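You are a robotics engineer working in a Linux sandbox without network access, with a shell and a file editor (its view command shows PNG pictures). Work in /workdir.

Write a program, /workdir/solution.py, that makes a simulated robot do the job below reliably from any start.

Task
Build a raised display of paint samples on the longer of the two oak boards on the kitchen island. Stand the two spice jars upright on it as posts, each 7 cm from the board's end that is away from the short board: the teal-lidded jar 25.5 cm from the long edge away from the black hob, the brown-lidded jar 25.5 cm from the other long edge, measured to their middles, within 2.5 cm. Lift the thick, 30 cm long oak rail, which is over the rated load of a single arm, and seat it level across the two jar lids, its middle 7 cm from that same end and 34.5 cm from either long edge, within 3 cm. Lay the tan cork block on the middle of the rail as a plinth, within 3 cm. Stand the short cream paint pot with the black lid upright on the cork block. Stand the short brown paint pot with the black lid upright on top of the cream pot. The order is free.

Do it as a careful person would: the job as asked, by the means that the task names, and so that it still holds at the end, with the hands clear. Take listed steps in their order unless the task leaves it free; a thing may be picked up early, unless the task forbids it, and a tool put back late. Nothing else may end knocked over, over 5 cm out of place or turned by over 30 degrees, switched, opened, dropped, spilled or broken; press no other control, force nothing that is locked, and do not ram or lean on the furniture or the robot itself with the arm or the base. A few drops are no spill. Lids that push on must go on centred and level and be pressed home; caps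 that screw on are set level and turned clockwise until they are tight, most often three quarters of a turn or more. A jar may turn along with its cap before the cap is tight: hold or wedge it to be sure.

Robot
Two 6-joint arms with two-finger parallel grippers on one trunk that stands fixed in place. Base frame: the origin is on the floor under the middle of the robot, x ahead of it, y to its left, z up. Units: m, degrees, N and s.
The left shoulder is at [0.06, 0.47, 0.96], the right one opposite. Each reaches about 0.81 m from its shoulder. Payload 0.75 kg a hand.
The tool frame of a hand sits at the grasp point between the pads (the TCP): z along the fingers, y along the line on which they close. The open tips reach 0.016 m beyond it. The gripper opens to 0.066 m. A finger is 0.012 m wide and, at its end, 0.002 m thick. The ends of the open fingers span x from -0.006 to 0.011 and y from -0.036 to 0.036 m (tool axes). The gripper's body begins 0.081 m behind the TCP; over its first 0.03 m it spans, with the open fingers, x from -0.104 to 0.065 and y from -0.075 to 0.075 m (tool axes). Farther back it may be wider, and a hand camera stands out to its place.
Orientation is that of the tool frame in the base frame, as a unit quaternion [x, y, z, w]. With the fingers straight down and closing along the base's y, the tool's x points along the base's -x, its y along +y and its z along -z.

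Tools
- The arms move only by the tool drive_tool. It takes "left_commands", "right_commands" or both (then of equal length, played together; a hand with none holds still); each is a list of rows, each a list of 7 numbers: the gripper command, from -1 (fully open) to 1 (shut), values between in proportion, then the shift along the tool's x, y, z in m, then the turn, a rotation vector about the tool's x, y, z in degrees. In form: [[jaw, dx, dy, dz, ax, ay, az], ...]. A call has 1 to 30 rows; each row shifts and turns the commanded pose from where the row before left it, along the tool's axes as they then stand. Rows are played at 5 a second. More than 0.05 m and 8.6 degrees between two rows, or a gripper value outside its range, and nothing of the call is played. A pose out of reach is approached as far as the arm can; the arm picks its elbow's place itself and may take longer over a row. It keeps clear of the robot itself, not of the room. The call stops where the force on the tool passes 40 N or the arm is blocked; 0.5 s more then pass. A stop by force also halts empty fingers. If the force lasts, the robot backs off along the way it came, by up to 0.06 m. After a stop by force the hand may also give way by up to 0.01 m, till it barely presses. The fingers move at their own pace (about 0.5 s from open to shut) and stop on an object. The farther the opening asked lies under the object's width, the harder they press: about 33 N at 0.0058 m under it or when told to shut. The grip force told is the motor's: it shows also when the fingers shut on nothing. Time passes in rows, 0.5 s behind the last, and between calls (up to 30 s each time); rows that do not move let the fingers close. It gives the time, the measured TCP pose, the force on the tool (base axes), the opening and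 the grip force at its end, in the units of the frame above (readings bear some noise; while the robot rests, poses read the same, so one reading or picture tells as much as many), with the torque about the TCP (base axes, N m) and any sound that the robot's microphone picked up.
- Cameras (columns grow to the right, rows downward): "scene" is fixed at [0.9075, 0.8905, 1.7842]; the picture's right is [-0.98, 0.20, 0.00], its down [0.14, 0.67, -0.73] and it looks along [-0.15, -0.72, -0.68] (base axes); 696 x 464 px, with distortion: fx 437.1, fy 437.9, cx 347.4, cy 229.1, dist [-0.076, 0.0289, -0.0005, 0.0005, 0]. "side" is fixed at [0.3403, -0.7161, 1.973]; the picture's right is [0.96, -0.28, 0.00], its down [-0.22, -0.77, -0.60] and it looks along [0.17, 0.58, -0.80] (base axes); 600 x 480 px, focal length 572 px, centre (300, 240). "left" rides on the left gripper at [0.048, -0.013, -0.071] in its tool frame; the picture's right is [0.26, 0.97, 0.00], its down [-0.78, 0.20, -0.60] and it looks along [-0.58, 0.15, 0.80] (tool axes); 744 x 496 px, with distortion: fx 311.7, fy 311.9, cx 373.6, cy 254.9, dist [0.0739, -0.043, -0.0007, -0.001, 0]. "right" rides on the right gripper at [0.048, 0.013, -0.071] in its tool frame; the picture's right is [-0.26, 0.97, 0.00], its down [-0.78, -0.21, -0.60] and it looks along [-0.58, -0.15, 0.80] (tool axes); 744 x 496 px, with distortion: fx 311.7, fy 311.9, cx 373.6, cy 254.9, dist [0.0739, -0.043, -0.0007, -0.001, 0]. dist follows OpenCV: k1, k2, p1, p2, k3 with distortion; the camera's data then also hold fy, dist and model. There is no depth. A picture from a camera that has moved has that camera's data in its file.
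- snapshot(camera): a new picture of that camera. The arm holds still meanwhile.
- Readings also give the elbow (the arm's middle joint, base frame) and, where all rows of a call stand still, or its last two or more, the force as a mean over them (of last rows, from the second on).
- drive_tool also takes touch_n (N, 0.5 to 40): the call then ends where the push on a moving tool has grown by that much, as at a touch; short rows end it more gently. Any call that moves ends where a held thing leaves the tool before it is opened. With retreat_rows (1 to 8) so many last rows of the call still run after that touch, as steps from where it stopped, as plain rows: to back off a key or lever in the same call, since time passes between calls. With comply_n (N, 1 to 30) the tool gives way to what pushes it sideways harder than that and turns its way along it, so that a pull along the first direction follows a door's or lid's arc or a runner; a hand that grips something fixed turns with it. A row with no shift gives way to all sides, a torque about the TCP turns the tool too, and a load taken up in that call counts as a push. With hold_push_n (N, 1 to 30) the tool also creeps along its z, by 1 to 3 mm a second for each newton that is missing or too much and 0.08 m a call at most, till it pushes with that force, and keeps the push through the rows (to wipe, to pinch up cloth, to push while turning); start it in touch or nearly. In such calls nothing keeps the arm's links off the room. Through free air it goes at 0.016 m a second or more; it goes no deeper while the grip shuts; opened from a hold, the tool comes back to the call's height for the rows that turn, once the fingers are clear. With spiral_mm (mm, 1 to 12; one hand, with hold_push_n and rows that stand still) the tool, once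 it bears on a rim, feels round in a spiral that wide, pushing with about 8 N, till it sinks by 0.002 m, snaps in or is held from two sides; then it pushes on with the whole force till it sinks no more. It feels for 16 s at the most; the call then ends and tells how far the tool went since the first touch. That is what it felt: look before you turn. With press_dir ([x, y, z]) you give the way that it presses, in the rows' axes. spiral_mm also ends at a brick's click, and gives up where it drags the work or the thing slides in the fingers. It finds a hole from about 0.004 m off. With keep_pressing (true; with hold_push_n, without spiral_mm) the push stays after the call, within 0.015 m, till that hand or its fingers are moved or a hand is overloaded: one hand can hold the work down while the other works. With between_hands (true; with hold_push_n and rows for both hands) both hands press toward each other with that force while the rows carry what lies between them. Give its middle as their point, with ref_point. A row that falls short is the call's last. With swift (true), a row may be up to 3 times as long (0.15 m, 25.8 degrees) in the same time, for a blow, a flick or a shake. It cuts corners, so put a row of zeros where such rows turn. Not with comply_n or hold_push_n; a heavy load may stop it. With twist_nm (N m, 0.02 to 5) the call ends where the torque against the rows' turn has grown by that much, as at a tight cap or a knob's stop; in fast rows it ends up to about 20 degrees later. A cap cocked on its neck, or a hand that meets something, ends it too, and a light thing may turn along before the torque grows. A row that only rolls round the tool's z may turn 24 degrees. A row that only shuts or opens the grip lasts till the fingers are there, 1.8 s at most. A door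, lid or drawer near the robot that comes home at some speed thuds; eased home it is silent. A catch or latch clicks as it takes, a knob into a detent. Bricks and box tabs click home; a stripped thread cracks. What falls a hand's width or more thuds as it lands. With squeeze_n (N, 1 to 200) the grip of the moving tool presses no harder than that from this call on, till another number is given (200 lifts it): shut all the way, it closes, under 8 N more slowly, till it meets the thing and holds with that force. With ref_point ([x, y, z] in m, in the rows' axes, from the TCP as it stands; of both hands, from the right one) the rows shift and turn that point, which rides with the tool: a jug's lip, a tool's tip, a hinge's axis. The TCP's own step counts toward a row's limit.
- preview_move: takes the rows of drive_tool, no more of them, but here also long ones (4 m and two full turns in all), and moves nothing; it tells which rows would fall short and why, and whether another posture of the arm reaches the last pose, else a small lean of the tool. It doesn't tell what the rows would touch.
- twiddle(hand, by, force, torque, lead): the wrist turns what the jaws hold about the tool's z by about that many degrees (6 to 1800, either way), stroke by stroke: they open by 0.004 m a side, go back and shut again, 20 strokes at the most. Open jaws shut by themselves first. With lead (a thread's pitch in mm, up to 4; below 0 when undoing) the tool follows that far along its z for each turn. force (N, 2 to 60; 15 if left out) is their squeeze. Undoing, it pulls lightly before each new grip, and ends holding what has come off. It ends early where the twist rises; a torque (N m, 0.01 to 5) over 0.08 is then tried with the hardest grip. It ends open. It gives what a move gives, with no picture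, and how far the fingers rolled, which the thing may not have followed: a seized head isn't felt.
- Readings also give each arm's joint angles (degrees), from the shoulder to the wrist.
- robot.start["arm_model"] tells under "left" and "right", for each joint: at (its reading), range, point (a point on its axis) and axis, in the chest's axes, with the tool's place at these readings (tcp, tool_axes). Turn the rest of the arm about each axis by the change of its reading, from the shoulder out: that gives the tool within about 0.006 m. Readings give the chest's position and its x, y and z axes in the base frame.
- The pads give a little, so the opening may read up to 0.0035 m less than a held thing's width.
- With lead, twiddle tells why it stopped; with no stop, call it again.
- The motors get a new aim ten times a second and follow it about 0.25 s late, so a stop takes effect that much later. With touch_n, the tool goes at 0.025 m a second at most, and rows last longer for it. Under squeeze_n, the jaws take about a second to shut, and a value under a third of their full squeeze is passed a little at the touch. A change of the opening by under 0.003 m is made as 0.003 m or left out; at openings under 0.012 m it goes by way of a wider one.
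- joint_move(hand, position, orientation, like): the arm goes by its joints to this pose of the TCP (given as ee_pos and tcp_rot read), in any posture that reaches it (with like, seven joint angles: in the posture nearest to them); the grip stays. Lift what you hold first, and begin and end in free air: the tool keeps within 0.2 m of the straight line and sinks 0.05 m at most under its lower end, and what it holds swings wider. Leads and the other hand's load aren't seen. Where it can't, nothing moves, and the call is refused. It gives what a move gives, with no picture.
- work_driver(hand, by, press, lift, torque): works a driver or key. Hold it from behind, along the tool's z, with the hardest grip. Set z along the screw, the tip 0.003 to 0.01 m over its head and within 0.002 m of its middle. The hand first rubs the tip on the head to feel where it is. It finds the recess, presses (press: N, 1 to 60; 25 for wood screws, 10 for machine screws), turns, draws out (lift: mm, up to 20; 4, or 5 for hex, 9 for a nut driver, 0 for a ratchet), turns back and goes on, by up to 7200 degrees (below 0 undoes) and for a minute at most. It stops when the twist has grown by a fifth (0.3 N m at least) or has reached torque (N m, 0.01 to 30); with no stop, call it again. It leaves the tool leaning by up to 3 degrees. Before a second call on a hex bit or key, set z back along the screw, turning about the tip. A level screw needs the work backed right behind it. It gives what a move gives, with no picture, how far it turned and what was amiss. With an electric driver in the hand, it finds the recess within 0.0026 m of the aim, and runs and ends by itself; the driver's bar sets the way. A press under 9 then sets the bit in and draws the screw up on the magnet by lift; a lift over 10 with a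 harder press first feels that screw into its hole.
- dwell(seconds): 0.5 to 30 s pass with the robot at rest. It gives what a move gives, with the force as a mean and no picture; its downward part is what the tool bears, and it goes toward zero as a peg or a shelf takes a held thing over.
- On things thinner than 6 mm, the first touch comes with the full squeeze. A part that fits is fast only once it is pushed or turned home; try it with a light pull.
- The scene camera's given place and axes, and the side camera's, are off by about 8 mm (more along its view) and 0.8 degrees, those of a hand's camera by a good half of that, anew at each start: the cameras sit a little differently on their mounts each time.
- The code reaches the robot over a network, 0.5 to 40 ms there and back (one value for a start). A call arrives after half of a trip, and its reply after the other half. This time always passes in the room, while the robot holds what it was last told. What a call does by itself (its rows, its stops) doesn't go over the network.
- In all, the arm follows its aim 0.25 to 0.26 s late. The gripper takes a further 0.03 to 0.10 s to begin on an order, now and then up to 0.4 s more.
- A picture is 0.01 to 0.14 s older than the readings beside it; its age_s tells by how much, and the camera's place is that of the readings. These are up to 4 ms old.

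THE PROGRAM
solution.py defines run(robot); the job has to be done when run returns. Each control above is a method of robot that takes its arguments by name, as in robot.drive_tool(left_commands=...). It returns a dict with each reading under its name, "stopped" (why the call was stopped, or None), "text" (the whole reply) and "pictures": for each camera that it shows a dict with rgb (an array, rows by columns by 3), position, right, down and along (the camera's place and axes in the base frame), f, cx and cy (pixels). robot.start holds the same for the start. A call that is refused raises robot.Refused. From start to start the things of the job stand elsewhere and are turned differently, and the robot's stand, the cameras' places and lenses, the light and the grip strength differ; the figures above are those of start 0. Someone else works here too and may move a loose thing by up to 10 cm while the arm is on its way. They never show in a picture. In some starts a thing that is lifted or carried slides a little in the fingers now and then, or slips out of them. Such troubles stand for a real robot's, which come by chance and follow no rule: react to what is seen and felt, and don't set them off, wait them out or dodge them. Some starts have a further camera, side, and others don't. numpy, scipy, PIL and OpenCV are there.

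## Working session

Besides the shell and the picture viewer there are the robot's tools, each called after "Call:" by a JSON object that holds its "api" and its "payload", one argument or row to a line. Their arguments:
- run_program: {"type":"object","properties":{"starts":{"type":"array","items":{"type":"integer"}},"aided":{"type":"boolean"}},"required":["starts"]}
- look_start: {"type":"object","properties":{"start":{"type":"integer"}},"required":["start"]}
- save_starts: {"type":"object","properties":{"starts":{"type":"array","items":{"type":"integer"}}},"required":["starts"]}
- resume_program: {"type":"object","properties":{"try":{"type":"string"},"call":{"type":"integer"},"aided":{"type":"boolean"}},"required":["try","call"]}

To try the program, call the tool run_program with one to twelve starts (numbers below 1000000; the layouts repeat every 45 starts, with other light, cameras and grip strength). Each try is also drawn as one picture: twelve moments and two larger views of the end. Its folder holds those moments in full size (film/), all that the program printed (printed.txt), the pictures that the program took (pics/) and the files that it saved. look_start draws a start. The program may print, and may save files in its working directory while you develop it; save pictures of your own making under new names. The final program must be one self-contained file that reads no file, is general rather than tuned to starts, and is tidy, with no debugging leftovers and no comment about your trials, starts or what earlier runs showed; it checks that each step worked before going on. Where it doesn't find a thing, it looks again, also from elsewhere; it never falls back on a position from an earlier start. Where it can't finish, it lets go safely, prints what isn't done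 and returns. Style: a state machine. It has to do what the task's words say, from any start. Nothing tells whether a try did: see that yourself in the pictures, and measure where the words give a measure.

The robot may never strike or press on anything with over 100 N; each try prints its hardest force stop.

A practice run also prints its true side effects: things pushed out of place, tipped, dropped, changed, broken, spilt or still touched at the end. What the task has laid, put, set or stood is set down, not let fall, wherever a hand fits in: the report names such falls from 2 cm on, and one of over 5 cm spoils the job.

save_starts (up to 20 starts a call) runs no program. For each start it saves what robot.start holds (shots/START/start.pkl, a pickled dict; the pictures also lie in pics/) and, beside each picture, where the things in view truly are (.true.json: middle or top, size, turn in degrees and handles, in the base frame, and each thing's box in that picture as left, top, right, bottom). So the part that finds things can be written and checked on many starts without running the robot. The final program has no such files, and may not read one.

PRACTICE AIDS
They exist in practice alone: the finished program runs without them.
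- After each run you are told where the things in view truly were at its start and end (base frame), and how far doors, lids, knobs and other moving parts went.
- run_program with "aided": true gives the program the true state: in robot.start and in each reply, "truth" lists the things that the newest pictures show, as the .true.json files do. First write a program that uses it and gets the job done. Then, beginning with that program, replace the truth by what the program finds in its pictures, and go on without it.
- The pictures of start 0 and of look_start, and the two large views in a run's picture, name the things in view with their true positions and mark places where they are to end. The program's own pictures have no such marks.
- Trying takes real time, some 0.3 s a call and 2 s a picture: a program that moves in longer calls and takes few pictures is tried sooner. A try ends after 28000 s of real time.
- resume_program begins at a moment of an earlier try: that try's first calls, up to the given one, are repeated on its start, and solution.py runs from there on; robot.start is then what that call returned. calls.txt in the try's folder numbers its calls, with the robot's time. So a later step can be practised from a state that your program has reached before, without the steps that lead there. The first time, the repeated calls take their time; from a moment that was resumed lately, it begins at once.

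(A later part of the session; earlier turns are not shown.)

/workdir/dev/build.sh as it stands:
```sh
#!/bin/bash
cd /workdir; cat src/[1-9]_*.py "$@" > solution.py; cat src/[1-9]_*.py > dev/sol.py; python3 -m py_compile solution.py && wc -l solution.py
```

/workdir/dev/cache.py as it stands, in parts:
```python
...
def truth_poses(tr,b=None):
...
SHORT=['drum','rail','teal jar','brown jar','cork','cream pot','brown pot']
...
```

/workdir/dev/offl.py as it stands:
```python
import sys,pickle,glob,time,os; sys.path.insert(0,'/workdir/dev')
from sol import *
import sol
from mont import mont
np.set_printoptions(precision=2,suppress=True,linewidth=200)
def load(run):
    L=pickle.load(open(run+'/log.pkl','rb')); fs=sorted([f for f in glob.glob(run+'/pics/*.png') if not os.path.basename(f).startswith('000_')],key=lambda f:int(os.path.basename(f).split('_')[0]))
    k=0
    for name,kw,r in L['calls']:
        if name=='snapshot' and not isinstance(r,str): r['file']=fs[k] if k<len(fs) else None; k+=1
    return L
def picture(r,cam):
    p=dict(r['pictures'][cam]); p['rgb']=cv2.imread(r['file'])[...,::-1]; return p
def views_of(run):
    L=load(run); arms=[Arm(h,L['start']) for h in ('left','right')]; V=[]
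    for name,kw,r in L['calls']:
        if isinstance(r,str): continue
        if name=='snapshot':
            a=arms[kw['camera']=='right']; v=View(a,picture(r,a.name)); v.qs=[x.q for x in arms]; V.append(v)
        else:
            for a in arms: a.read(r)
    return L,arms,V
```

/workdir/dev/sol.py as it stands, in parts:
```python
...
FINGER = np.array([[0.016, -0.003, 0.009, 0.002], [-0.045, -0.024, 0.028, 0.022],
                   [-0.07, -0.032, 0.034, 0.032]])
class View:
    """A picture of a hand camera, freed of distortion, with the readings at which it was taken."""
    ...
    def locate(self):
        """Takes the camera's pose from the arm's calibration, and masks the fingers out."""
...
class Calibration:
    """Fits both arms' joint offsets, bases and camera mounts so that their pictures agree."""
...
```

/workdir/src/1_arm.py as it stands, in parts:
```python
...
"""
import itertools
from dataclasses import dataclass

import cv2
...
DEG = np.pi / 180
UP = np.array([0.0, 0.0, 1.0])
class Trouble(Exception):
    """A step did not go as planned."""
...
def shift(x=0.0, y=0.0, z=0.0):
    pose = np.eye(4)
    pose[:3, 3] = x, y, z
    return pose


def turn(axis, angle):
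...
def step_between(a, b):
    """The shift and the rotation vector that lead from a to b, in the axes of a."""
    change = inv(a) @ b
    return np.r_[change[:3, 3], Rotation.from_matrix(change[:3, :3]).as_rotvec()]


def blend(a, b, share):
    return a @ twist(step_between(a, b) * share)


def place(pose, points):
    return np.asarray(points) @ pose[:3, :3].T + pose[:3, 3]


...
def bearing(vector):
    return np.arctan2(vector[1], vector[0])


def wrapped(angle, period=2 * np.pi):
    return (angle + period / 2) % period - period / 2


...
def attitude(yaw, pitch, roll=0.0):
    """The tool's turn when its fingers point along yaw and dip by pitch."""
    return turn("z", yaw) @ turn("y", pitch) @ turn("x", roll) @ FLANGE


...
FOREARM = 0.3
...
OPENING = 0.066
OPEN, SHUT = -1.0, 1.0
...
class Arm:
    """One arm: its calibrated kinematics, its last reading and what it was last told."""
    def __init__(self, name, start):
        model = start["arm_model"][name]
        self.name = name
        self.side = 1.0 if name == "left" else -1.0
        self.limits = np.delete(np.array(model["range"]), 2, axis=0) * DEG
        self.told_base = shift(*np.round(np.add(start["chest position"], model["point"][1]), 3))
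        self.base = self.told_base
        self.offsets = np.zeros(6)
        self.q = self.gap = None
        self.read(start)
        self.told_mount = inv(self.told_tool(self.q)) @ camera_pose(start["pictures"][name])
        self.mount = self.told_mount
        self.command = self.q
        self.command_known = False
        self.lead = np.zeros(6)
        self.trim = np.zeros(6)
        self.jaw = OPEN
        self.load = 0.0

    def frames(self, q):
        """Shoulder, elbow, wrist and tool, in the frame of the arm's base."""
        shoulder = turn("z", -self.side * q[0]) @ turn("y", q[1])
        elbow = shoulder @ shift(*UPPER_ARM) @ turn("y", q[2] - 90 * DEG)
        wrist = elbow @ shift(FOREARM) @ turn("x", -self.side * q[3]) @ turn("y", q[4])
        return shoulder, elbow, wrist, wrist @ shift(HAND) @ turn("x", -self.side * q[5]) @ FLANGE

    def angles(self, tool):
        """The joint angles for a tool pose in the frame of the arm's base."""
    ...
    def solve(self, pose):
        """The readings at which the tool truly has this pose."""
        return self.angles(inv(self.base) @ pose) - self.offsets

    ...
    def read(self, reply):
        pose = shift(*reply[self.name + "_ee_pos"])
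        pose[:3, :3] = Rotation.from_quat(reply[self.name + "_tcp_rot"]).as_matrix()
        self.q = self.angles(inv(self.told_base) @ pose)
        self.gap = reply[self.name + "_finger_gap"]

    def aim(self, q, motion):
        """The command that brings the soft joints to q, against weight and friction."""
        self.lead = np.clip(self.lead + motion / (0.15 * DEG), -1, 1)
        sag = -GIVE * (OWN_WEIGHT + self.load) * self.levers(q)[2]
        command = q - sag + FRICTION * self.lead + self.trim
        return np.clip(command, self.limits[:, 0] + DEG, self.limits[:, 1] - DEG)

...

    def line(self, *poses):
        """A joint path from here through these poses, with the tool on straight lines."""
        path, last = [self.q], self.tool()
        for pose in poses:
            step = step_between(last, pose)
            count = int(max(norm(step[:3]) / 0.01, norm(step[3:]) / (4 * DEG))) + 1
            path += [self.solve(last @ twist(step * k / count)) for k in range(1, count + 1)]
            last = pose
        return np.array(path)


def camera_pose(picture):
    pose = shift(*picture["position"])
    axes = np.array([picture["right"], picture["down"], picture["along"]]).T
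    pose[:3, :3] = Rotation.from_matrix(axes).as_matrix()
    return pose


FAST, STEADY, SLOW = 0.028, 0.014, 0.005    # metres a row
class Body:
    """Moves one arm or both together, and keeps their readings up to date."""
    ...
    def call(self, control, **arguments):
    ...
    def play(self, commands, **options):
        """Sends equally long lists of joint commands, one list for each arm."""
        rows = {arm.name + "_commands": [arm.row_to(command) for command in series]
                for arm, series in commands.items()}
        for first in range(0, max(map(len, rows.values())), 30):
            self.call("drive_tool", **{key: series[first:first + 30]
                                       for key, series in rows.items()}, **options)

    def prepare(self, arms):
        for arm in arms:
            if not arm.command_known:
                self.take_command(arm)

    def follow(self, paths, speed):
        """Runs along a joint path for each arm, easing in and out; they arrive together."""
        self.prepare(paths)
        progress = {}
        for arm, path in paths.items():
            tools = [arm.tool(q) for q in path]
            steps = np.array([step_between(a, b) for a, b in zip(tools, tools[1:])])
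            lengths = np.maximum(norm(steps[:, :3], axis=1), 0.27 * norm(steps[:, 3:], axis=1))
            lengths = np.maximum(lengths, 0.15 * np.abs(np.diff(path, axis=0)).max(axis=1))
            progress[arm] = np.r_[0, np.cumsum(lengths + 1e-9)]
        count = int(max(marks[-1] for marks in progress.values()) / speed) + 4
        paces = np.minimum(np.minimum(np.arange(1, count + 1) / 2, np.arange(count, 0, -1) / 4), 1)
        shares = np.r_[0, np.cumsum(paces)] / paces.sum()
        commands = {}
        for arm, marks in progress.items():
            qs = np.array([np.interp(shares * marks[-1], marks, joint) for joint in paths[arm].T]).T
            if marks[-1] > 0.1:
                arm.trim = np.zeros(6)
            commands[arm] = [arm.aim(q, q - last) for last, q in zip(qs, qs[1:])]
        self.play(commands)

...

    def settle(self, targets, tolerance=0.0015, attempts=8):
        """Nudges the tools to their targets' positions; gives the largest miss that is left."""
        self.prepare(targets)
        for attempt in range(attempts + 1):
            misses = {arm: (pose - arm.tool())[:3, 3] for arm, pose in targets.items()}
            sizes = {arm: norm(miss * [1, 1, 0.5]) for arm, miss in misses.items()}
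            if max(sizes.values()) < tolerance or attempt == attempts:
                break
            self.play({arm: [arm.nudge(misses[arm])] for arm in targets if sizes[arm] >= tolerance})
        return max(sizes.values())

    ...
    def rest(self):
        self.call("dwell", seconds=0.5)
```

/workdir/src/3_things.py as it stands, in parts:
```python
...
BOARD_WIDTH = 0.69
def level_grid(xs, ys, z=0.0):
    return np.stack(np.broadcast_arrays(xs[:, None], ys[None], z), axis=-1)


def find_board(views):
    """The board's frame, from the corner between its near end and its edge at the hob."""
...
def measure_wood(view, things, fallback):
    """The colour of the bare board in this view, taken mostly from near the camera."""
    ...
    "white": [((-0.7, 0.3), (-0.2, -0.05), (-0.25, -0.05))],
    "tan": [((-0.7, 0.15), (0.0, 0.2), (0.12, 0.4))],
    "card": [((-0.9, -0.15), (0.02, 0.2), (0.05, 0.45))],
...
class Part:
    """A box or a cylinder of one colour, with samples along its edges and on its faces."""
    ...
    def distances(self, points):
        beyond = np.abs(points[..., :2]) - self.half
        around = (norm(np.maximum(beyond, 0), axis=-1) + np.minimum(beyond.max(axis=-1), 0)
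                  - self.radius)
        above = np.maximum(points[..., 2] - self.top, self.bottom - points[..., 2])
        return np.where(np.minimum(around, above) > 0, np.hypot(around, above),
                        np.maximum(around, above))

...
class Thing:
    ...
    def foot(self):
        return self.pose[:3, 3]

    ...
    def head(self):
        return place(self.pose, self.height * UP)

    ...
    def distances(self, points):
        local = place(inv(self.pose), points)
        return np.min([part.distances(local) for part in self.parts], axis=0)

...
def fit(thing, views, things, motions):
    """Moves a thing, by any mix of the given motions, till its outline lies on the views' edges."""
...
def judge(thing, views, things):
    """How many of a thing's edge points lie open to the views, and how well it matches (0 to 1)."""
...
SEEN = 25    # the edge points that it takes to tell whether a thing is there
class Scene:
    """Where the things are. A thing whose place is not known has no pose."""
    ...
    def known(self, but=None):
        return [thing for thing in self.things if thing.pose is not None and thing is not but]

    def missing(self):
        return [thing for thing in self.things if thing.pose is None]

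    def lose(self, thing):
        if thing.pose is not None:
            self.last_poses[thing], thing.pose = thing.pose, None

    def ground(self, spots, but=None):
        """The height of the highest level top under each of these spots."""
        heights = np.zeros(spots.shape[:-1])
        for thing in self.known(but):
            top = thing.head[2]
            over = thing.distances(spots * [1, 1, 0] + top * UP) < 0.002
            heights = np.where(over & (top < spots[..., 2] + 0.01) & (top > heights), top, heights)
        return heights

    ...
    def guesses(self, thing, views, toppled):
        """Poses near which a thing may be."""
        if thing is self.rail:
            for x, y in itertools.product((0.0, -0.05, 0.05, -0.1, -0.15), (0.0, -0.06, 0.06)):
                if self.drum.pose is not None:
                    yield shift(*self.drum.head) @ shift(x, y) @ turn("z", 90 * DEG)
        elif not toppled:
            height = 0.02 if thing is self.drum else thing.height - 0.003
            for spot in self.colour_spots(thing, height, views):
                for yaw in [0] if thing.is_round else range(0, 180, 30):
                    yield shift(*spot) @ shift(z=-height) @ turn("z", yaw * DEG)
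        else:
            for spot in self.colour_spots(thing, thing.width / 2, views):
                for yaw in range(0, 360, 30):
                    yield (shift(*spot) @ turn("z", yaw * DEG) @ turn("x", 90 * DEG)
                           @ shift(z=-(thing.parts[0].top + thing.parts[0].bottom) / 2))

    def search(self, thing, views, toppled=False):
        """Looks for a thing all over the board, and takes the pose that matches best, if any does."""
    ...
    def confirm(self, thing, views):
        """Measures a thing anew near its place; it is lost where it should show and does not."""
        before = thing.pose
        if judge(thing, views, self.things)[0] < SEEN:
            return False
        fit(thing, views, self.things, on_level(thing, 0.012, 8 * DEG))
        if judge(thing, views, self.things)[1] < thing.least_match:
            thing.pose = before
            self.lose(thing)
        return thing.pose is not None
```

```bash
cd /workdir; python3 - <<'E'
s=open('src/3_things.py').read()
s=s.replace('"tan": [((-0.7, 0.15), (0.0, 0.2), (0.12, 0.4))]','"tan": [((-0.7, 0.15), (0.0, 0.2), (0.12, 0.4)), ((-1.1, -0.3), (0.08, 0.28), (0.25, 0.7))]')
s=s.replace('''        if thing is self.rail:
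            for x, y in itertools.product((0.0, -0.05''','''        if thing is self.drum:
            for x, y in itertools.product((0.18, 0.3), (0.0, -0.12, 0.12)):
                yield shift(x, y)
        elif thing is self.rail:
            for x, y in itertools.product((0.0, -0.05''')
s=s.replace("height = 0.02 if thing is self.drum else thing.height - 0.003","height = thing.height - 0.003")
s=s.replace('''            self.lose(thing)
        return thing.pose is not None

''','''            self.lose(thing)
        return thing.pose is not None

    def notice_gone(self, views, but):
        """Loses the small things of which these views show no trace in their places."""
        for thing in self.known(but):
            if thing not in (self.drum, self.rail):
                points, match = judge(thing, views, self.things)
                if points > 2 * SEEN and match < 0.1:
                    self.lose(thing)

''')
open('src/3_things.py','w').write(s)

s=open('src/1_arm.py').read()
a=s.index('    def line(self, *poses):'); b=s.index('def camera_pose')
s=s[:a].rstrip()+'\n\n\n'+s[b:]
a=s.index('    def follow(self, paths'); b=s.index('    def settle(')
s=s[:a]+'''    def follow(self, paths, speed, load=None):
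        """Runs in step along equally long joint paths, easing in and out, and takes on a load."""
        self.prepare(paths)
        lengths = [1e-9]
        for arm, path in paths.items():
            tools = [arm.tool(q) for q in path]
            steps = np.array([step_between(a, b) for a, b in zip(tools, tools[1:])])
            lengths += [norm(steps[:, :3], axis=1), 0.27 * norm(steps[:, 3:], axis=1),
                        0.2 * np.abs(np.diff(path, axis=0)).max(axis=1)]
        marks = np.r_[0, np.cumsum(np.max(np.broadcast_arrays(*lengths), axis=0))]
        count = int(marks[-1] / speed) + 4
        paces = np.minimum(np.minimum(np.arange(1, count + 1) / 2, np.arange(count, 0, -1) / 4), 1)
        shares = np.r_[0, np.cumsum(paces)] / paces.sum()
        commands = {arm: [] for arm in paths}
        for arm, path in paths.items():
            qs = np.array([np.interp(shares * marks[-1], marks, joint) for joint in path.T]).T
            loads = np.linspace(arm.load, arm.load if load is None else load, count)
            if marks[-1] > 0.1:
                arm.trim = np.zeros(6)
            for last, q, arm.load in zip(qs, qs[1:], loads):
                commands[arm].append(arm.aim(q, q - last))
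        self.play(commands)

    def swing(self, goals, speed):
        """Moves each arm straight to its joint angles."""
        self.follow({arm: np.linspace(arm.q, q, 12) for arm, q in goals.items()}, speed)

    def glide(self, targets, speed, load=None):
        """Moves each arm's tool on a straight line to its target pose."""
        paths = {}
        for arm, pose in targets.items():
            paths[arm] = np.array([arm.solve(blend(arm.tool(), pose, share))
                                   for share in np.linspace(0, 1, 16)])
            if min(map(arm.margin, paths[arm])) < min(0.0, arm.margin(arm.q) - DEG):
                raise Trouble(f"the {arm.name} arm cannot reach")
        self.follow(paths, speed, load)

'''+s[b:]
s=s.replace("import itertools\n","import itertools\nfrom contextlib import contextmanager\n")
open('src/1_arm.py','w').write(s)

s=open('src/3_things.py').read()
s=s.replace('''    def ground(self, spots''','''    @contextmanager
    def imagined(self):
        """Whatever is done to the things' poses in this context is undone after it."""
        poses = [thing.pose for thing in self.things]
        yield
        for thing, pose in zip(self.things, poses):
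            thing.pose = pose

    def ground(self, spots''')
open('src/3_things.py','w').write(s)
E
cat > src/4_plan.py <<'E'
# ---------------------------------------------------------------------------------------- display

FROM_END, FROM_EDGE = 0.07, 0.255


class Display:
    """What is to be built: the things in their order, each with its place and its tolerance."""

    def __init__(self, scene):
        self.scene = scene
        self.tolerances = {scene.teal_jar: 0.013, scene.brown_jar: 0.013, scene.rail: 0.014,
                           scene.cork: 0.018, scene.cream_pot: 0.014, scene.brown_pot: 0.011}
        self.supports = {scene.cork: scene.rail, scene.cream_pot: scene.cork,
                         scene.brown_pot: scene.cream_pot}

    def goal(self, thing):
        """A thing's place. The posts give way to the drum by a little, so that the rail clears it."""
        scene = self.scene
        if thing in self.supports:
            return shift(*self.supports[thing].head)
        if thing is scene.rail:
            left, right = scene.teal_jar.head, scene.brown_jar.head
            yaw = bearing(thing.pose[:, 0])
            return (shift(*(left + right) / 2)
                    @ turn("z", yaw + wrapped(bearing(left - right) - yaw, np.pi)))
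        clear = scene.drum.foot[0] - (scene.drum.width + scene.rail.width) / 2 - 0.016
        side = 1 if thing is scene.teal_jar else -1
        return shift(np.clip(clear, FROM_END - 0.008, FROM_END), side * (BOARD_WIDTH / 2 - FROM_EDGE))

    def holds(self, thing):
        miss = thing.foot - self.goal(thing)[:3, 3]
        return thing.is_upright and norm(miss[:2]) < self.tolerances[thing] and abs(miss[2]) < 0.005

    def unfinished(self):
        """The things that are not in their places, and those that are to rest on them."""
        scene, things = self.scene, []
        for thing in self.tolerances:
            unfounded = things and thing not in (scene.teal_jar, scene.brown_jar)
            if unfounded or thing.pose is None or scene.drum.pose is None or not self.holds(thing):
                things.append(thing)
        return things


# --------------------------------------------------------------------------------------- planning

STANDOFF = 0.075    # how far the hand stands back from a grip to look
LIFT = 0.03         # how far a thing rises before it travels
ROOM = 0.025        # what a travelling hand keeps clear
PAD = shift(x=-0.003)


def box_points(*spans, spacing=0.016):
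    """Points on the surface of a box."""
    axes = [np.linspace(low, high, int((high - low) / spacing) + 2) for low, high in spans]
    points = np.stack(np.meshgrid(*axes), axis=-1).reshape(-1, 3)
    return points[(points[..., None] == np.array(spans)).any(axis=(1, 2))]


def finger_points(gap):
    depths = np.linspace(-FINGER[0, 0], -FINGER[-1, 0], 11)
    sections = np.array([np.interp(depths, -FINGER[:, 0], column) for column in FINGER.T]).T
    return np.array([[x, side * (gap / 2 + y), z] for z, low, high, thick in sections
                     for x in np.linspace(low, high, 4) for y in (0, thick) for side in (-1, 1)])


HAND_POINTS = np.concatenate([
    finger_points(OPENING),
    box_points((-0.035, 0.035), (-0.075, 0.075), (-0.16, -0.081), spacing=0.02),    # gripper
    box_points((0.03, 0.065), (-0.032, 0.032), (-0.11, -0.072)),                    # camera
    box_points((-0.112, -0.03), (-0.025, 0.025), (-0.14, -0.083)),                  # housing
    box_points((-0.04, 0.04), (-0.04, 0.04), (-0.23, -0.16), spacing=0.03)])        # wrist
FOREARM_POINTS = box_points((0.0, FOREARM), (-0.03, 0.03), (-0.03, 0.03), spacing=0.035)
BOARD = Part("oak", -0.02, 0.0, size=(1.0, BOARD_WIDTH))
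ISLAND_TOP = -0.012


@dataclass
class Move:
    """A thing, the pose that it is to get, and each tool's pose in the thing's frame."""
    thing: Thing
    goal: np.ndarray
    grips: dict

    def tools(self, pose, standoff=0.0):
        return {arm: pose @ grip @ shift(z=-standoff) for arm, grip in self.grips.items()}


def cheapest(options, extra_cost, bound=np.inf):
    """The least of (cost, option) pairs after an extra cost; (inf, None) if none is under bound."""
    best = np.inf, None
    for cost, option in sorted(options, key=lambda pair: pair[0]):
        if cost >= min(best[0], bound):
            break
        cost += extra_cost(option)
        if cost < min(best[0], bound):
            best = cost, option
    return best


class Planner:
    """Finds grips, paths and viewpoints that keep the hands clear of everything in the scene."""

    def __init__(self, arms, display):
        self.arms, self.display, self.scene = arms, display, display.scene

    @staticmethod
    def strain(arm, q):
        """What a posture costs: nothing if it is easy, and infinity if the arm cannot take it."""
        margin, wrist = arm.margin(q), arm.frames(q)[2][:3, 3]
        if margin < 5 * DEG or wrist[0] < 0.05 or norm(wrist[:2]) < 0.12:
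            return np.inf
        return max(0, (55 - q[2] / DEG) / 20) ** 2 + max(0, (20 - margin / DEG) / 15) ** 2

    @staticmethod
    def arm_points(arm, q):
        _, elbow, _, tool = arm.frames(q + arm.offsets)
        return np.r_[place(arm.base @ tool, HAND_POINTS), place(arm.base @ elbow, FOREARM_POINTS)]

    def gaps(self, points, but=None):
        """How near points come to the island, and to each thing; it is cut off at 4 cm."""
        low = points[points[:, 2] < 0.04]
        gaps = [np.minimum(BOARD.distances(low - [0.5, 0, 0]), low[:, 2] - ISLAND_TOP)
                .min(initial=0.04)]
        for thing in self.scene.known(but):
            near = points[norm(points - thing.middle, axis=1) < thing.extent + 0.04]
            gaps.append(thing.distances(near).min(initial=0.04) if len(near) else 0.04)
        return np.array(gaps)

    def crowding(self, points, thing, pose):
        """What it costs to have points so near to everything around a thing at this pose."""
        level = place(pose, thing.rim)[:, 2].min() + 0.004
        beneath = np.array([True] + [other.head[2] < level and thing is not self.scene.rail
                                     for other in self.scene.known(thing)])
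        gaps = self.gaps(points, thing)
        if (gaps < np.where(beneath, 0.003, 0.006)).any():
            return np.inf
        return ((np.maximum(np.where(beneath, 0.014, 0.028) - gaps, 0) / 0.012) ** 2).sum()

    def grip_cost(self, arm, thing, pose, grip):
        """What it costs to come to a thing at this pose, and to lift it, with this grip."""
        tool = pose @ grip
        postures = [arm.solve(stop) for stop in (shift(z=LIFT) @ tool, tool @ shift(z=-STANDOFF),
                                                 tool @ shift(z=-STANDOFF / 2), tool)]
        strain = max(self.strain(arm, q) for q in postures)
        if strain == np.inf or np.ptp(postures, axis=0).max() > 60 * DEG:
            return np.inf
        points = np.concatenate([self.arm_points(arm, q) for q in postures])
        return strain + self.crowding(points, thing, pose)

    def fits(self, thing, pose, room):
        """Whether there is room around and above a thing at this pose."""
        points = np.concatenate([place(shift(z=z) @ pose, thing.rim) for z in (0.012, LIFT)])
        return self.gaps(points, thing).min() > room

    def headings(self, arm, thing, pose, free):
        """(cost, yaw) pairs for the sides from which an arm may hold a thing at this pose."""
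        if abs(pose[2, 2]) < 0.7:
            return [(0.0, bearing(-pose[2]))]
        ahead = bearing(-place(inv(pose), arm.base[:3, 3]))
        yaws = ahead + np.arange(-90, 91, 15) * DEG if free or thing.is_round else (0.0, np.pi)
        return [(0.4 * wrapped(yaw - ahead) ** 2, yaw) for yaw in yaws]

    def plan_one_handed(self, thing, goal):
        """The easiest grip with which one hand both takes a thing and stands it at the goal."""
        heights = ([0.021] if not thing.is_round else [0.055] if thing.height > 0.08
                   else [0.028, 0.035])
        rolls = [0.0] if thing.is_upright else [0.0, np.pi]
        best = np.inf, None
        for pitch, height, roll, arm in itertools.product(
                (50, 40, 60, 35, 30, 70, 25, 80, 20, 15), heights, rolls, self.arms):
            def grip(yaw):
                return shift(z=height) @ attitude(yaw, pitch * DEG, roll) @ PAD

            cost = 0.3 * ((pitch - 50) / 30) ** 2 + 30 * (height - heights[0]) + 0.2 * roll
            sides = self.headings(arm, thing, goal, free=True)
            if not thing.is_round:
                sides = [(price + 1.5 * np.cos(yaw) ** 2, yaw) for price, yaw in
                         sides + [(0.0, -arm.side * np.pi / 2)]]
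            placing, last = cheapest(sides, lambda yaw: self.grip_cost(arm, thing, goal, grip(yaw)),
                                     best[0] - cost)
            if last is None:
                continue
            taking, first = cheapest(self.headings(arm, thing, thing.pose, free=False),
                                     lambda yaw: self.grip_cost(arm, thing, thing.pose, grip(yaw)),
                                     best[0] - cost - placing)
            if first is not None:
                best = (cost + placing + taking,
                        Move(thing, goal @ turn("z", last - first), {arm: grip(first)}))
        return best

    def plan_two_handed(self, thing, goal):
        """Each hand pinches its end of the rail from above and below."""
        total, grips = 0.0, {}
        along = turn("z", -np.sign(thing.pose[1, 0]) * 90 * DEG)
        for arm in self.arms:
            options = [((tilt / 10) ** 2 + ((85 - yaw) / 30) ** 2 + (0.014 - depth) * 150,
                        along @ shift(0, arm.side * (thing.length / 2 - depth), thing.height / 2)
                        @ turn("x", arm.side * tilt * DEG)
                        @ attitude(-arm.side * yaw * DEG, 0, roll * DEG) @ PAD)
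                       for tilt, yaw, roll, depth in itertools.product(
                           (0, 5, 10, 15, 20), range(45, 106, 10), (-90 * arm.side, 90 * arm.side),
                           (0.014, 0.009))]
            cost, grips[arm] = cheapest(options, lambda grip: sum(
                self.grip_cost(arm, thing, pose, grip)
                for pose in (thing.pose, shift(z=0.015) @ blend(thing.pose, goal, 0.5), goal)) / 2)
            total += cost
        return total, Move(thing, goal, grips) if total < np.inf else None

    def plan(self, thing, goal):
        """The cost of bringing a thing to the goal, and the move that does it, if there is one."""
        if not (self.fits(thing, thing.pose, -0.002) and self.fits(thing, goal, 0.008)):
            return np.inf, None
        if thing is self.scene.rail:
            return self.plan_two_handed(thing, goal)
        return self.plan_one_handed(thing, goal)

    def rehearse(self):
        """Plans the rest of the job: gives the moves as far as they go, and the things left over."""
        moves = []
        with self.scene.imagined():
            while left := self.display.unfinished():
                move = self.plan(left[0], self.display.goal(left[0]))[1]
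                if move is None:
                    break
                move.thing.pose = move.goal
                moves.append(move)
        return moves, left

    def parking_spots(self, thing):
        """A few roomy places on the board for a thing, away from where the display grows."""
        spots = level_grid(np.arange(0.06, 0.33, 0.02), np.arange(-0.29, 0.3, 0.02)).reshape(-1, 3)
        spots = spots[np.abs(spots[:, 1]) > 0.2]
        room = np.min([other.distances(spots + 0.02 * UP) for other in self.scene.known(thing)], axis=0)
        costs = norm(spots - thing.foot, axis=1) - 4 * np.minimum(room, 0.09)
        chosen = [thing.foot + (0 if thing.is_upright else UP)]
        for spot in spots[np.argsort(costs)]:
            if norm(np.array(chosen) - spot, axis=1).min() > 0.06:
                chosen.append(spot)
        return [shift(*spot) for spot in chosen[1:6]]

    def next_move(self):
        """The next move of the job, or one that first sets aside a thing that stands badly."""
        moves, left = self.rehearse()
        loose = [thing for thing in self.display.unfinished() if thing is not self.scene.rail]
        for thing in sorted(loose, key=lambda thing: thing is not left[0]) if left else []:
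            for spot in self.parking_spots(thing):
                aside = self.plan(thing, spot)[1]
                if aside:
                    with self.scene.imagined():
                        thing.pose = aside.goal
                        helps = len(self.rehearse()[1]) < len(left)
                    if helps:
                        return aside
        if not moves:
            raise Trouble(f"no way was found to move the {left[0].name}")
        return moves[0]

    def route(self, arm, goal, move=None):
        """The postures by which an arm gets to these joint angles, with the move's thing in hand."""
        def gaps(q):
            points = self.arm_points(arm, q)
            if move:
                points = np.r_[points, place(arm.tool(q) @ inv(move.grips[arm]), move.thing.rim)]
            return self.gaps(points, move and move.thing)

        def apart(a, b):
            return norm((arm.tool(a) - arm.tool(b))[:3, 3]) + 0.05 * np.abs(a - b).max()

        def is_clear(q):
            least = np.min([gap - 0.003 + 0.15 * apart(q, end) for end, gap in ends], axis=0)
            return (gaps(q) > np.minimum(least, ROOM)).all()

        def detour():
            return [arm.solve(shift(*rng.uniform([-0.14, -0.12, 0], [0.05, 0.12, 0.26]) * rng.random())
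                              @ arm.tool(arm.q + share * (goal - arm.q)))
                    for share in np.sort(rng.choice([0, 0.5, 1], rng.integers(1, 3)))]

        rng = np.random.default_rng(2)
        ends = [(q, gaps(q)) for q in (arm.q, goal)]
        routes = [[arm.q, *stops, goal] for stops in [[]] + [detour() for _ in range(400)]
                  if all(self.strain(arm, q) < 3 and abs(q[3] - (arm.q[3] + goal[3]) / 2) < 2.5
                         for q in stops)]
        for stops in sorted(routes, key=lambda stops: sum(map(apart, stops, stops[1:]))
                            + 0.03 * len(stops)):
            path = np.concatenate([np.linspace(a, b, int(apart(a, b) / 0.015) + 2)
                                   for a, b in zip(stops, stops[1:])])
            if all(map(is_clear, rng.permutation(path))):
                return stops[1:]
        raise Trouble(f"the {arm.name} arm finds no clear path")

    def viewpoints(self, arm, target):
        """Postures from which an arm's camera has a spot in open view, from different sides."""
        ahead = bearing(target - arm.base[:3, 3])
        for yaw, pitch, roll in ((0, 65, 0), (35, 55, -80), (-35, 55, 80), (0, 85, 0), (0, 45, 0),
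                                 (0, 55, 140), (60, 40, -90), (-60, 40, 90), (0, 30, 0)):
            tool = (shift(*target) @ attitude(ahead + yaw * DEG, pitch * DEG, roll * DEG)
                    @ shift(0.05, 0, -0.17))
            q = arm.solve(tool)
            if self.strain(arm, q) < 3 and self.gaps(self.arm_points(arm, q)).min() > 0.035:
                yield q


E
cat > src/5_job.py <<'E'
# -------------------------------------------------------------------------------------------- job

# Where the hands look from to calibrate, in the robot's frame: x, the middle between the hands and
# each hand's distance from it, z, and in degrees the inward yaw, the pitch and the roll.
SURVEY = [(0.27, 0.05, 0.30, 1.17, 10, 82, 0), (0.30, 0.05, 0.16, 1.19, 35, 78, -25),
          (0.40, 0.05, 0.24, 1.13, 35, 85, -75), (0.37, 0.05, 0.17, 1.13, 45, 80, 50),
          (0.36, 0.05, 0.28, 1.15, 30, 70, 130), (0.50, 0.05, 0.26, 1.15, 30, 66, 100),
          (0.46, 0.05, 0.38, 1.13, 10, 85, 80), (0.34, 0.05, 0.42, 1.12, 10, 80, 45),
          (0.27, 0.05, 0.27, 1.08, 30, 58, 0), (0.30, 0.05, 0.20, 1.12, 45, 35, 0),
          (0.36, 0.05, 0.24, 1.14, 75, 35, -80), (0.47, 0.05, 0.24, 1.16, 75, 25, -90),
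          (0.41, 0.21, 0.21, 1.12, 55, 50, -150), (0.41, -0.15, 0.21, 1.12, 55, 50, -150)]
HOME = np.array([12, -32, 100, 0, 85, 0]) * DEG
MOST_TROUBLES, MOST_MOVES = 20, 30


class Job:
    """The state machine. Each state is a method that gives the next state, or None at the end."""

    def __init__(self, robot):
        self.body = Body(robot)
        self.scene = Scene()
        self.display = Display(self.scene)
        self.planner = Planner(self.body.arms, self.display)
        self.wood = {arm: np.array([235.0, 200.0, 160.0]) for arm in self.body.arms}
        self.move = None
        self.calibrated = self.at_thing = self.holding = False
        self.troubles = self.moves = 0

    def run(self):
        state = self.calibrate
        while state:
            try:
                state = state()
            except Trouble as trouble:
                print(f"Trouble in {state.__name__}: {trouble}")
                self.troubles += 1
                state = self.recover if self.troubles < MOST_TROUBLES else self.give_up

    # ---- states

    def calibrate(self):
        """Looks around with both hands; calibrates the arms, and finds the board and the things."""
        arms, views = self.body.arms, []
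        for arm in arms:
            arm.forget_calibration()
        for x, middle, y, z, yaw, pitch, roll in SURVEY:
            self.body.swing({arm: arm.solve(
                shift(x, middle + arm.side * y, z + 0.01 * (self.troubles % 3))
                @ attitude(-arm.side * yaw * DEG, pitch * DEG, arm.side * roll * DEG))
                for arm in arms}, FAST)
            views += self.take_pictures(arms)
        Calibration(arms, views).run()
        board = find_board(views)
        for arm in arms:
            arm.base = inv(board) @ arm.base
        for view in views:
            view.locate()
            self.balance(view)
        for thing in self.scene.things:
            self.scene.search(thing, views)
        self.calibrated = True
        self.body.swing({arm: HOME for arm in arms}, FAST)
        return self.choose

    def choose(self):
        """Decides from where the things are what to move next."""
        if self.scene.missing():
            return self.find
        if not self.display.unfinished():
            return self.inspect
        self.moves += 1
        if self.moves > MOST_MOVES:
            return self.give_up
        self.move = self.planner.next_move()
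        return self.approach

    def find(self):
        """Looks for a missing thing: around its last place first, then all over the board."""
        thing, views = self.scene.missing()[0], []
        targets = [np.array([x, y, 0.05]) for y in (0.22, -0.22, 0.0) for x in (0.08, 0.3)]
        if thing in self.scene.last_poses:
            last = place(self.scene.last_poses[thing], 0.05 * UP)
            targets = [last] + sorted(targets, key=lambda target: norm(target - last))
        for target in targets:
            views += self.look_around(target)
            if views and (self.scene.search(thing, views)
                          or thing.is_round and self.scene.search(thing, views, toppled=True)):
                return self.choose
        self.troubles += MOST_TROUBLES // 3
        raise Trouble(f"the {thing.name} is nowhere to be seen")

    def approach(self):
        """Brings the open hand before the thing, and sees that the thing is still there."""
        move, thing = self.move, self.move.thing
        for arm in self.body.arms:
            if arm not in move.grips:
                self.travel(arm, HOME)
        for arm, pose in move.tools(thing.pose, STANDOFF).items():
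            self.travel(arm, arm.solve(pose))
        return self.grasp if self.still_there() else self.choose

    def grasp(self):
        """Goes in by steps, with a look after each, and shuts the fingers on the thing."""
        move, thing = self.move, self.move.thing
        self.at_thing = True
        for standoff in (0.04, 0.0):
            self.reach(move.tools(thing.pose, standoff))
            if not self.still_there():
                return self.withdraw
        self.body.settle(move.tools(thing.pose), 0.002, 4)
        self.body.grip(move.grips, SHUT)
        if not self.grips_hold():
            raise Trouble(f"the fingers did not close on the {thing.name}")
        move.grips = {arm: inv(thing.pose) @ arm.tool() for arm in move.grips}
        self.holding = True
        return self.lift

    def lift(self):
        """Takes the thing's weight, and raises it clear of what it stood on."""
        move, thing = self.move, self.move.thing
        pose, height = thing.pose, LIFT / len(move.grips)
        self.body.glide(move.tools(shift(z=0.003) @ pose), SLOW, thing.weight / len(move.grips))
        self.reach(move.tools(shift(z=height) @ pose), 0.003)
        self.check_hold()
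        return self.carry

    def carry(self):
        """Brings the thing over its place."""
        move = self.move
        tools = move.tools(shift(z=LIFT) @ move.goal)
        if len(tools) == 1:
            for arm, pose in tools.items():
                self.travel(arm, arm.solve(pose), move)
        else:
            self.body.glide(move.tools(shift(z=0.022) @ move.goal), 2 * SLOW)
        self.check_hold()
        return self.set_down

    def set_down(self):
        """Lines the thing up just over its place, and lowers it till that bears it."""
        move = self.move
        for _ in range(3):
            self.reach(move.tools(shift(z=0.012) @ move.goal))
            self.check_hold()
            if norm((move.thing.pose - move.goal)[:2, 3]) < 0.003:
                break
        self.body.glide(move.tools(move.goal), SLOW / 2)
        self.body.glide(move.tools(shift(z=-0.003) @ move.goal), SLOW / 2, 0.0)
        self.holding, move.thing.pose = False, move.goal
        return self.withdraw

    def withdraw(self):
        """Opens the fingers, draws them back, and measures where the thing stands."""
        move = self.move
        self.let_go()
        views = self.look(move.grips)
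        if move.thing.pose is not None and not self.scene.confirm(move.thing, views):
            self.scene.lose(move.thing)
        return self.choose

    def inspect(self):
        """Measures the whole display once more from both sides, and takes the hands away."""
        views = []
        for jar in (self.scene.brown_jar, self.scene.teal_jar):
            views += self.look_around(jar.head + 0.04 * UP)
        for thing in self.display.tolerances:
            if thing.pose is not None:
                self.scene.confirm(thing, views)
        if self.display.unfinished():
            raise Trouble("the display is not as it should be")
        for arm in self.body.arms:
            self.travel(arm, HOME)
        print("The display is built.")

    def recover(self):
        """Goes on after a trouble: with the thing if it is still held, else with free hands."""
        if not self.calibrated:
            self.troubles += MOST_TROUBLES // 5
            return self.calibrate
        self.body.rest()
        if self.holding and self.grips_hold():
            return self.carry
        if self.holding:
            self.follow_hands()
            self.scene.lose(self.move.thing)
            self.holding = False
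        return self.withdraw if self.at_thing else self.choose

    def give_up(self):
        """Sets down what is held, takes the hands away, and tells what is not done."""
        try:
            if self.holding:
                self.follow_hands()
                thing = self.move.thing
                points = place(thing.pose, thing.rim)
                drop = (points[:, 2] - self.scene.ground(points, thing)).min()
                thing.pose = shift(z=-drop) @ thing.pose
                self.body.glide(self.move.tools(thing.pose), SLOW, 0.0)
            if self.at_thing:
                self.let_go()
            for arm in self.body.arms:
                self.travel(arm, HOME)
        except Trouble as trouble:
            print(f"The hands could not be cleared: {trouble}")
        print("Not done:", ", ".join(thing.name for thing in self.display.unfinished()))

    # ---- moving

    def travel(self, arm, goal, move=None):
        if np.abs(goal - arm.q).max() > 2 * DEG:
            for q in self.planner.route(arm, goal, move):
                self.body.swing({arm: q}, STEADY if move else FAST)

    def reach(self, targets, tolerance=0.0015):
        """Goes slowly and exactly to poses close by."""
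        self.body.glide(targets, SLOW)
        if self.body.settle(targets, tolerance, 0) > 0.012:
            raise Trouble("something is in the hand's way")
        self.body.settle(targets, tolerance)

    def let_go(self):
        arms = self.move.grips
        self.body.grip(arms, OPEN)
        self.at_thing = False
        self.body.glide({arm: arm.tool() @ shift(z=-STANDOFF) for arm in arms}, SLOW, 0.0)

    # ---- sensing

    def take_pictures(self, arms):
        self.body.rest()
        return [View(arm, self.body.call("snapshot", camera=arm.name)["pictures"][arm.name])
                for arm in arms]

    def balance(self, view):
        view.wood = self.wood[view.arm] = measure_wood(view, self.scene.things, self.wood[view.arm])

    def look(self, arms):
        views = self.take_pictures(arms)
        if self.holding:
            self.follow_hands()
        for view in views:
            self.balance(view)
        self.scene.notice_gone(views, but=self.move and self.move.thing)
        return views

    def look_around(self, target):
        """Up to three views of a spot, by the arm on its side."""
        arm, other = self.body.arms[::1 if target[1] > -0.03 else -1]
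        self.travel(other, HOME)
        views = []
        for q in itertools.islice(self.planner.viewpoints(arm, target), 3):
            self.travel(arm, q)
            views += self.look([arm])
        return views

    def still_there(self):
        """Whether the move's thing, and all else, is about where the move was planned for."""
        thing, before = self.move.thing, self.move.thing.middle
        if not self.scene.confirm(thing, self.look(self.move.grips)):
            self.scene.lose(thing)
        return not self.scene.missing() and norm(thing.middle - before) < 0.008

    def grips_hold(self):
        thing = self.move.thing
        size = thing.height if thing is self.scene.rail else thing.width
        return all(-0.01 < arm.gap - size < 0.012 and arm.gap < OPENING - 0.003
                   for arm in self.move.grips)

    def follow_hands(self):
        """Takes the held thing's pose from the hands."""
        poses = [arm.tool() @ inv(grip) for arm, grip in self.move.grips.items()]
        self.move.thing.pose = blend(poses[0], poses[-1], 0.5)

    def check_hold(self):
        """Sees that the thing is still held, and measures how it now lies in the fingers."""
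        move, thing = self.move, self.move.thing
        views = self.look(move.grips)
        if not self.grips_hold():
            raise Trouble(f"the {thing.name} has slipped out")
        if len(views) == 1:
            x, y, z = views[0].arm.tool()[:3, :3].T
            motions = np.array([[*0.02 * x, 0, 0, 0], [*0.004 * y, 0, 0, 0], [*0.02 * z, 0, 0, 0],
                                [0, 0, 0, *20 * DEG * y]])
        else:
            motions = np.diag([0.015, 0.015, 0.005, 0, 0, 4 * DEG])[[0, 1, 2, 5]]
        fit(thing, views, self.scene.things, motions)
        if judge(thing, views, self.scene.things)[1] > 0.4:
            move.grips = {arm: inv(thing.pose) @ arm.tool() for arm in move.grips}
        self.follow_hands()


def run(robot):
    Job(robot).run()
E
python3 - <<'E'
s=open('/workdir/src/1_arm.py').read()
s=s.replace('''        self.base = self.told_base
        self.offsets = np.zeros(6)
        self.q = self.gap = None
''','''        self.q = self.gap = self.base = self.offsets = self.mount = None
''').replace('''        self.mount = self.told_mount
        self.command = self.q''','''        self.forget_calibration()
        self.command = self.q''').replace('''    def frames(self, q):''','''    def forget_calibration(self):
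        self.base, self.offsets, self.mount = self.told_base, np.zeros(6), self.told_mount

    def frames(self, q):''')
open('/workdir/src/1_arm.py','w').write(s)
E
bash dev/build.sh; cd dev; cat > t_plan.py <<'E'
from cache import *
import json
def setup(k):
    st=pickle.load(open('/workdir/shots/%d/start.pkl'%k,'rb')); tr={}
    for f in glob.glob('/workdir/shots/%d/pics/*.true.json'%k):
        j=json.load(open(f)); j=j if isinstance(j,list) else j.get('things') or list(j.values())[0]
        for t in j: tr[t['name'],round(t.get('centre',[0,0])[1],2)]=t
    tr=list(tr.values()); b=np.array([t for t in tr if t['name']=='long oak board'][0]['top'])-[.539,.01,0]
    T=truth_poses(tr); arms=[Arm(h,st) for h in ('left','right')]; S=Scene(); F=shift(-.0037,.0024)
    for a in arms: a.base=F@shift(*-b)@a.base; a.q=HOME
    for t,n in zip(S.things,SHORT): t.pose=F@T[n]
    return arms,S,Planner(arms,Display(S)),b
def desc(m):
    o=[]
    for a,g in m.grips.items():
        p,q=m.thing.pose@g,m.goal@g
        o.append('%s p%.0f h%.0f y%.0f>%.0f'%(a.name[0],np.arcsin(-q[2,2])/DEG,g[2,3]*1000,bearing(p[:,2])/DEG,bearing(q[:,2])/DEG))
    return ' '.join(o)
def simulate(arms,S,P,out):
    for i in range(12):
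        if not P.display.unfinished(): break
        m=P.next_move(); c=P.plan(m.thing,shift(*m.goal[:3,3]) if m.thing is not S.rail else m.goal)[0]; d=desc(m); n=[]
        for a in arms:
            if a not in m.grips and a.q is not HOME: P.route(a,HOME); a.q=HOME
        for a,p in m.tools(m.thing.pose,STANDOFF).items(): n.append(len(P.route(a,a.solve(p))))
        if len(m.grips)==1:
            a.q=a.solve(m.tools(shift(z=LIFT)@m.thing.pose)[a]); n.append(len(P.route(a,a.solve(m.tools(shift(z=LIFT)@m.goal)[a]),m)))
        m.thing.pose=m.goal
        for a,p in m.tools(m.goal,STANDOFF).items(): a.q=a.solve(p)
        out.append('%s%s %.1f %s %s|'%(m.thing.name[:4],' PARK' if m.thing in P.display.unfinished() else '',c,d,''.join(map(str,n))))
if __name__=='__main__':
  for k in map(int,sys.argv[1:]):
    arms,S,P,b=setup(k); t0=time.process_time(); out=[]; cp=S.cream_pot.foot[:2]
    try: simulate(arms,S,P,out)
    except Trouble as e: out.append('TROUBLE %s'%e)
    print(k,b[:2],cp,'%.0fs'%(time.process_time()-t0),*out,flush=True)
E
export OMP_NUM_THREADS=1; (python3 t_plan.py 0 1 3 &  python3 t_plan.py 8 40 32; wait)
```

```text
1468 solution.py
0 [0.34 0.04] [0.11 0.16] 8s teal 0.2 l p60 h56 y-34>-29 12| brow 0.1 r p60 h56 y57>50 11| rail 2.4 l p5 h20 y-85>-85 r p10 h20 y85>85 12| cork 0.8 l p35 h23 y0>-90 32| TROUBLE the left arm finds no clear path
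8 [0.34 0.04] [0.1  0.14] 10s teal 0.8 l p70 h56 y-34>-104 12| brow 0.1 r p60 h56 y57>50 11| rail 2.4 l p5 h20 y-85>-85 r p10 h20 y85>85 12| cork 0.8 l p35 h23 y-0>-90 32| TROUBLE the left arm finds no clear path
1 [0.34 0.04] [0.2 0.3] 7s teal 0.0 l p60 h56 y-34>-44 11| brow 0.1 r p60 h56 y57>50 11| rail 2.7 l p5 h20 y-85>-85 r p10 h20 y85>85 12| cork 0.8 l p35 h23 y-0>-90 32| crea 0.1 l p50 h30 y-0>-51 22| brow 0.2 r p35 h30 y1>55 12|
40 [0.34 0.14] [0.16 0.15] 10s teal 0.0 l p60 h56 y-20>-35 11| brow 0.0 l p50 h57 y-59>-50 21| rail 2.6 l p5 h20 y-85>-85 r p10 h20 y75>75 31| cork 1.4 l p60 h23 y-0>-90 22| TROUBLE the left arm finds no clear path
3 [0.4  0.09] [0.18 0.14] 9s teal 0.0 l p60 h56 y-24>-36 11| brow 0.1 r p60 h56 y58>49 11| rail 2.7 l p5 h20 y-85>-85 r p10 h20 y75>75 12| cork 1.4 l p35 h23 y0>-90 22| TROUBLE the left arm finds no clear path
32 [ 0.4  -0.01] [0.14 0.22] 7s teal 0.0 l p50 h57 y-50>-44 11| brow 0.0 r p50 h57 y18>43 21| rail 2.7 l p5 h20 y-85>-85 r p10 h20 y85>85 13| cork 0.9 l p35 h23 y-0>-90 22| crea 0.2 l p40 h30 y-59>-50 23| brow 0.2 r p35 h30 y52>49 12|
```

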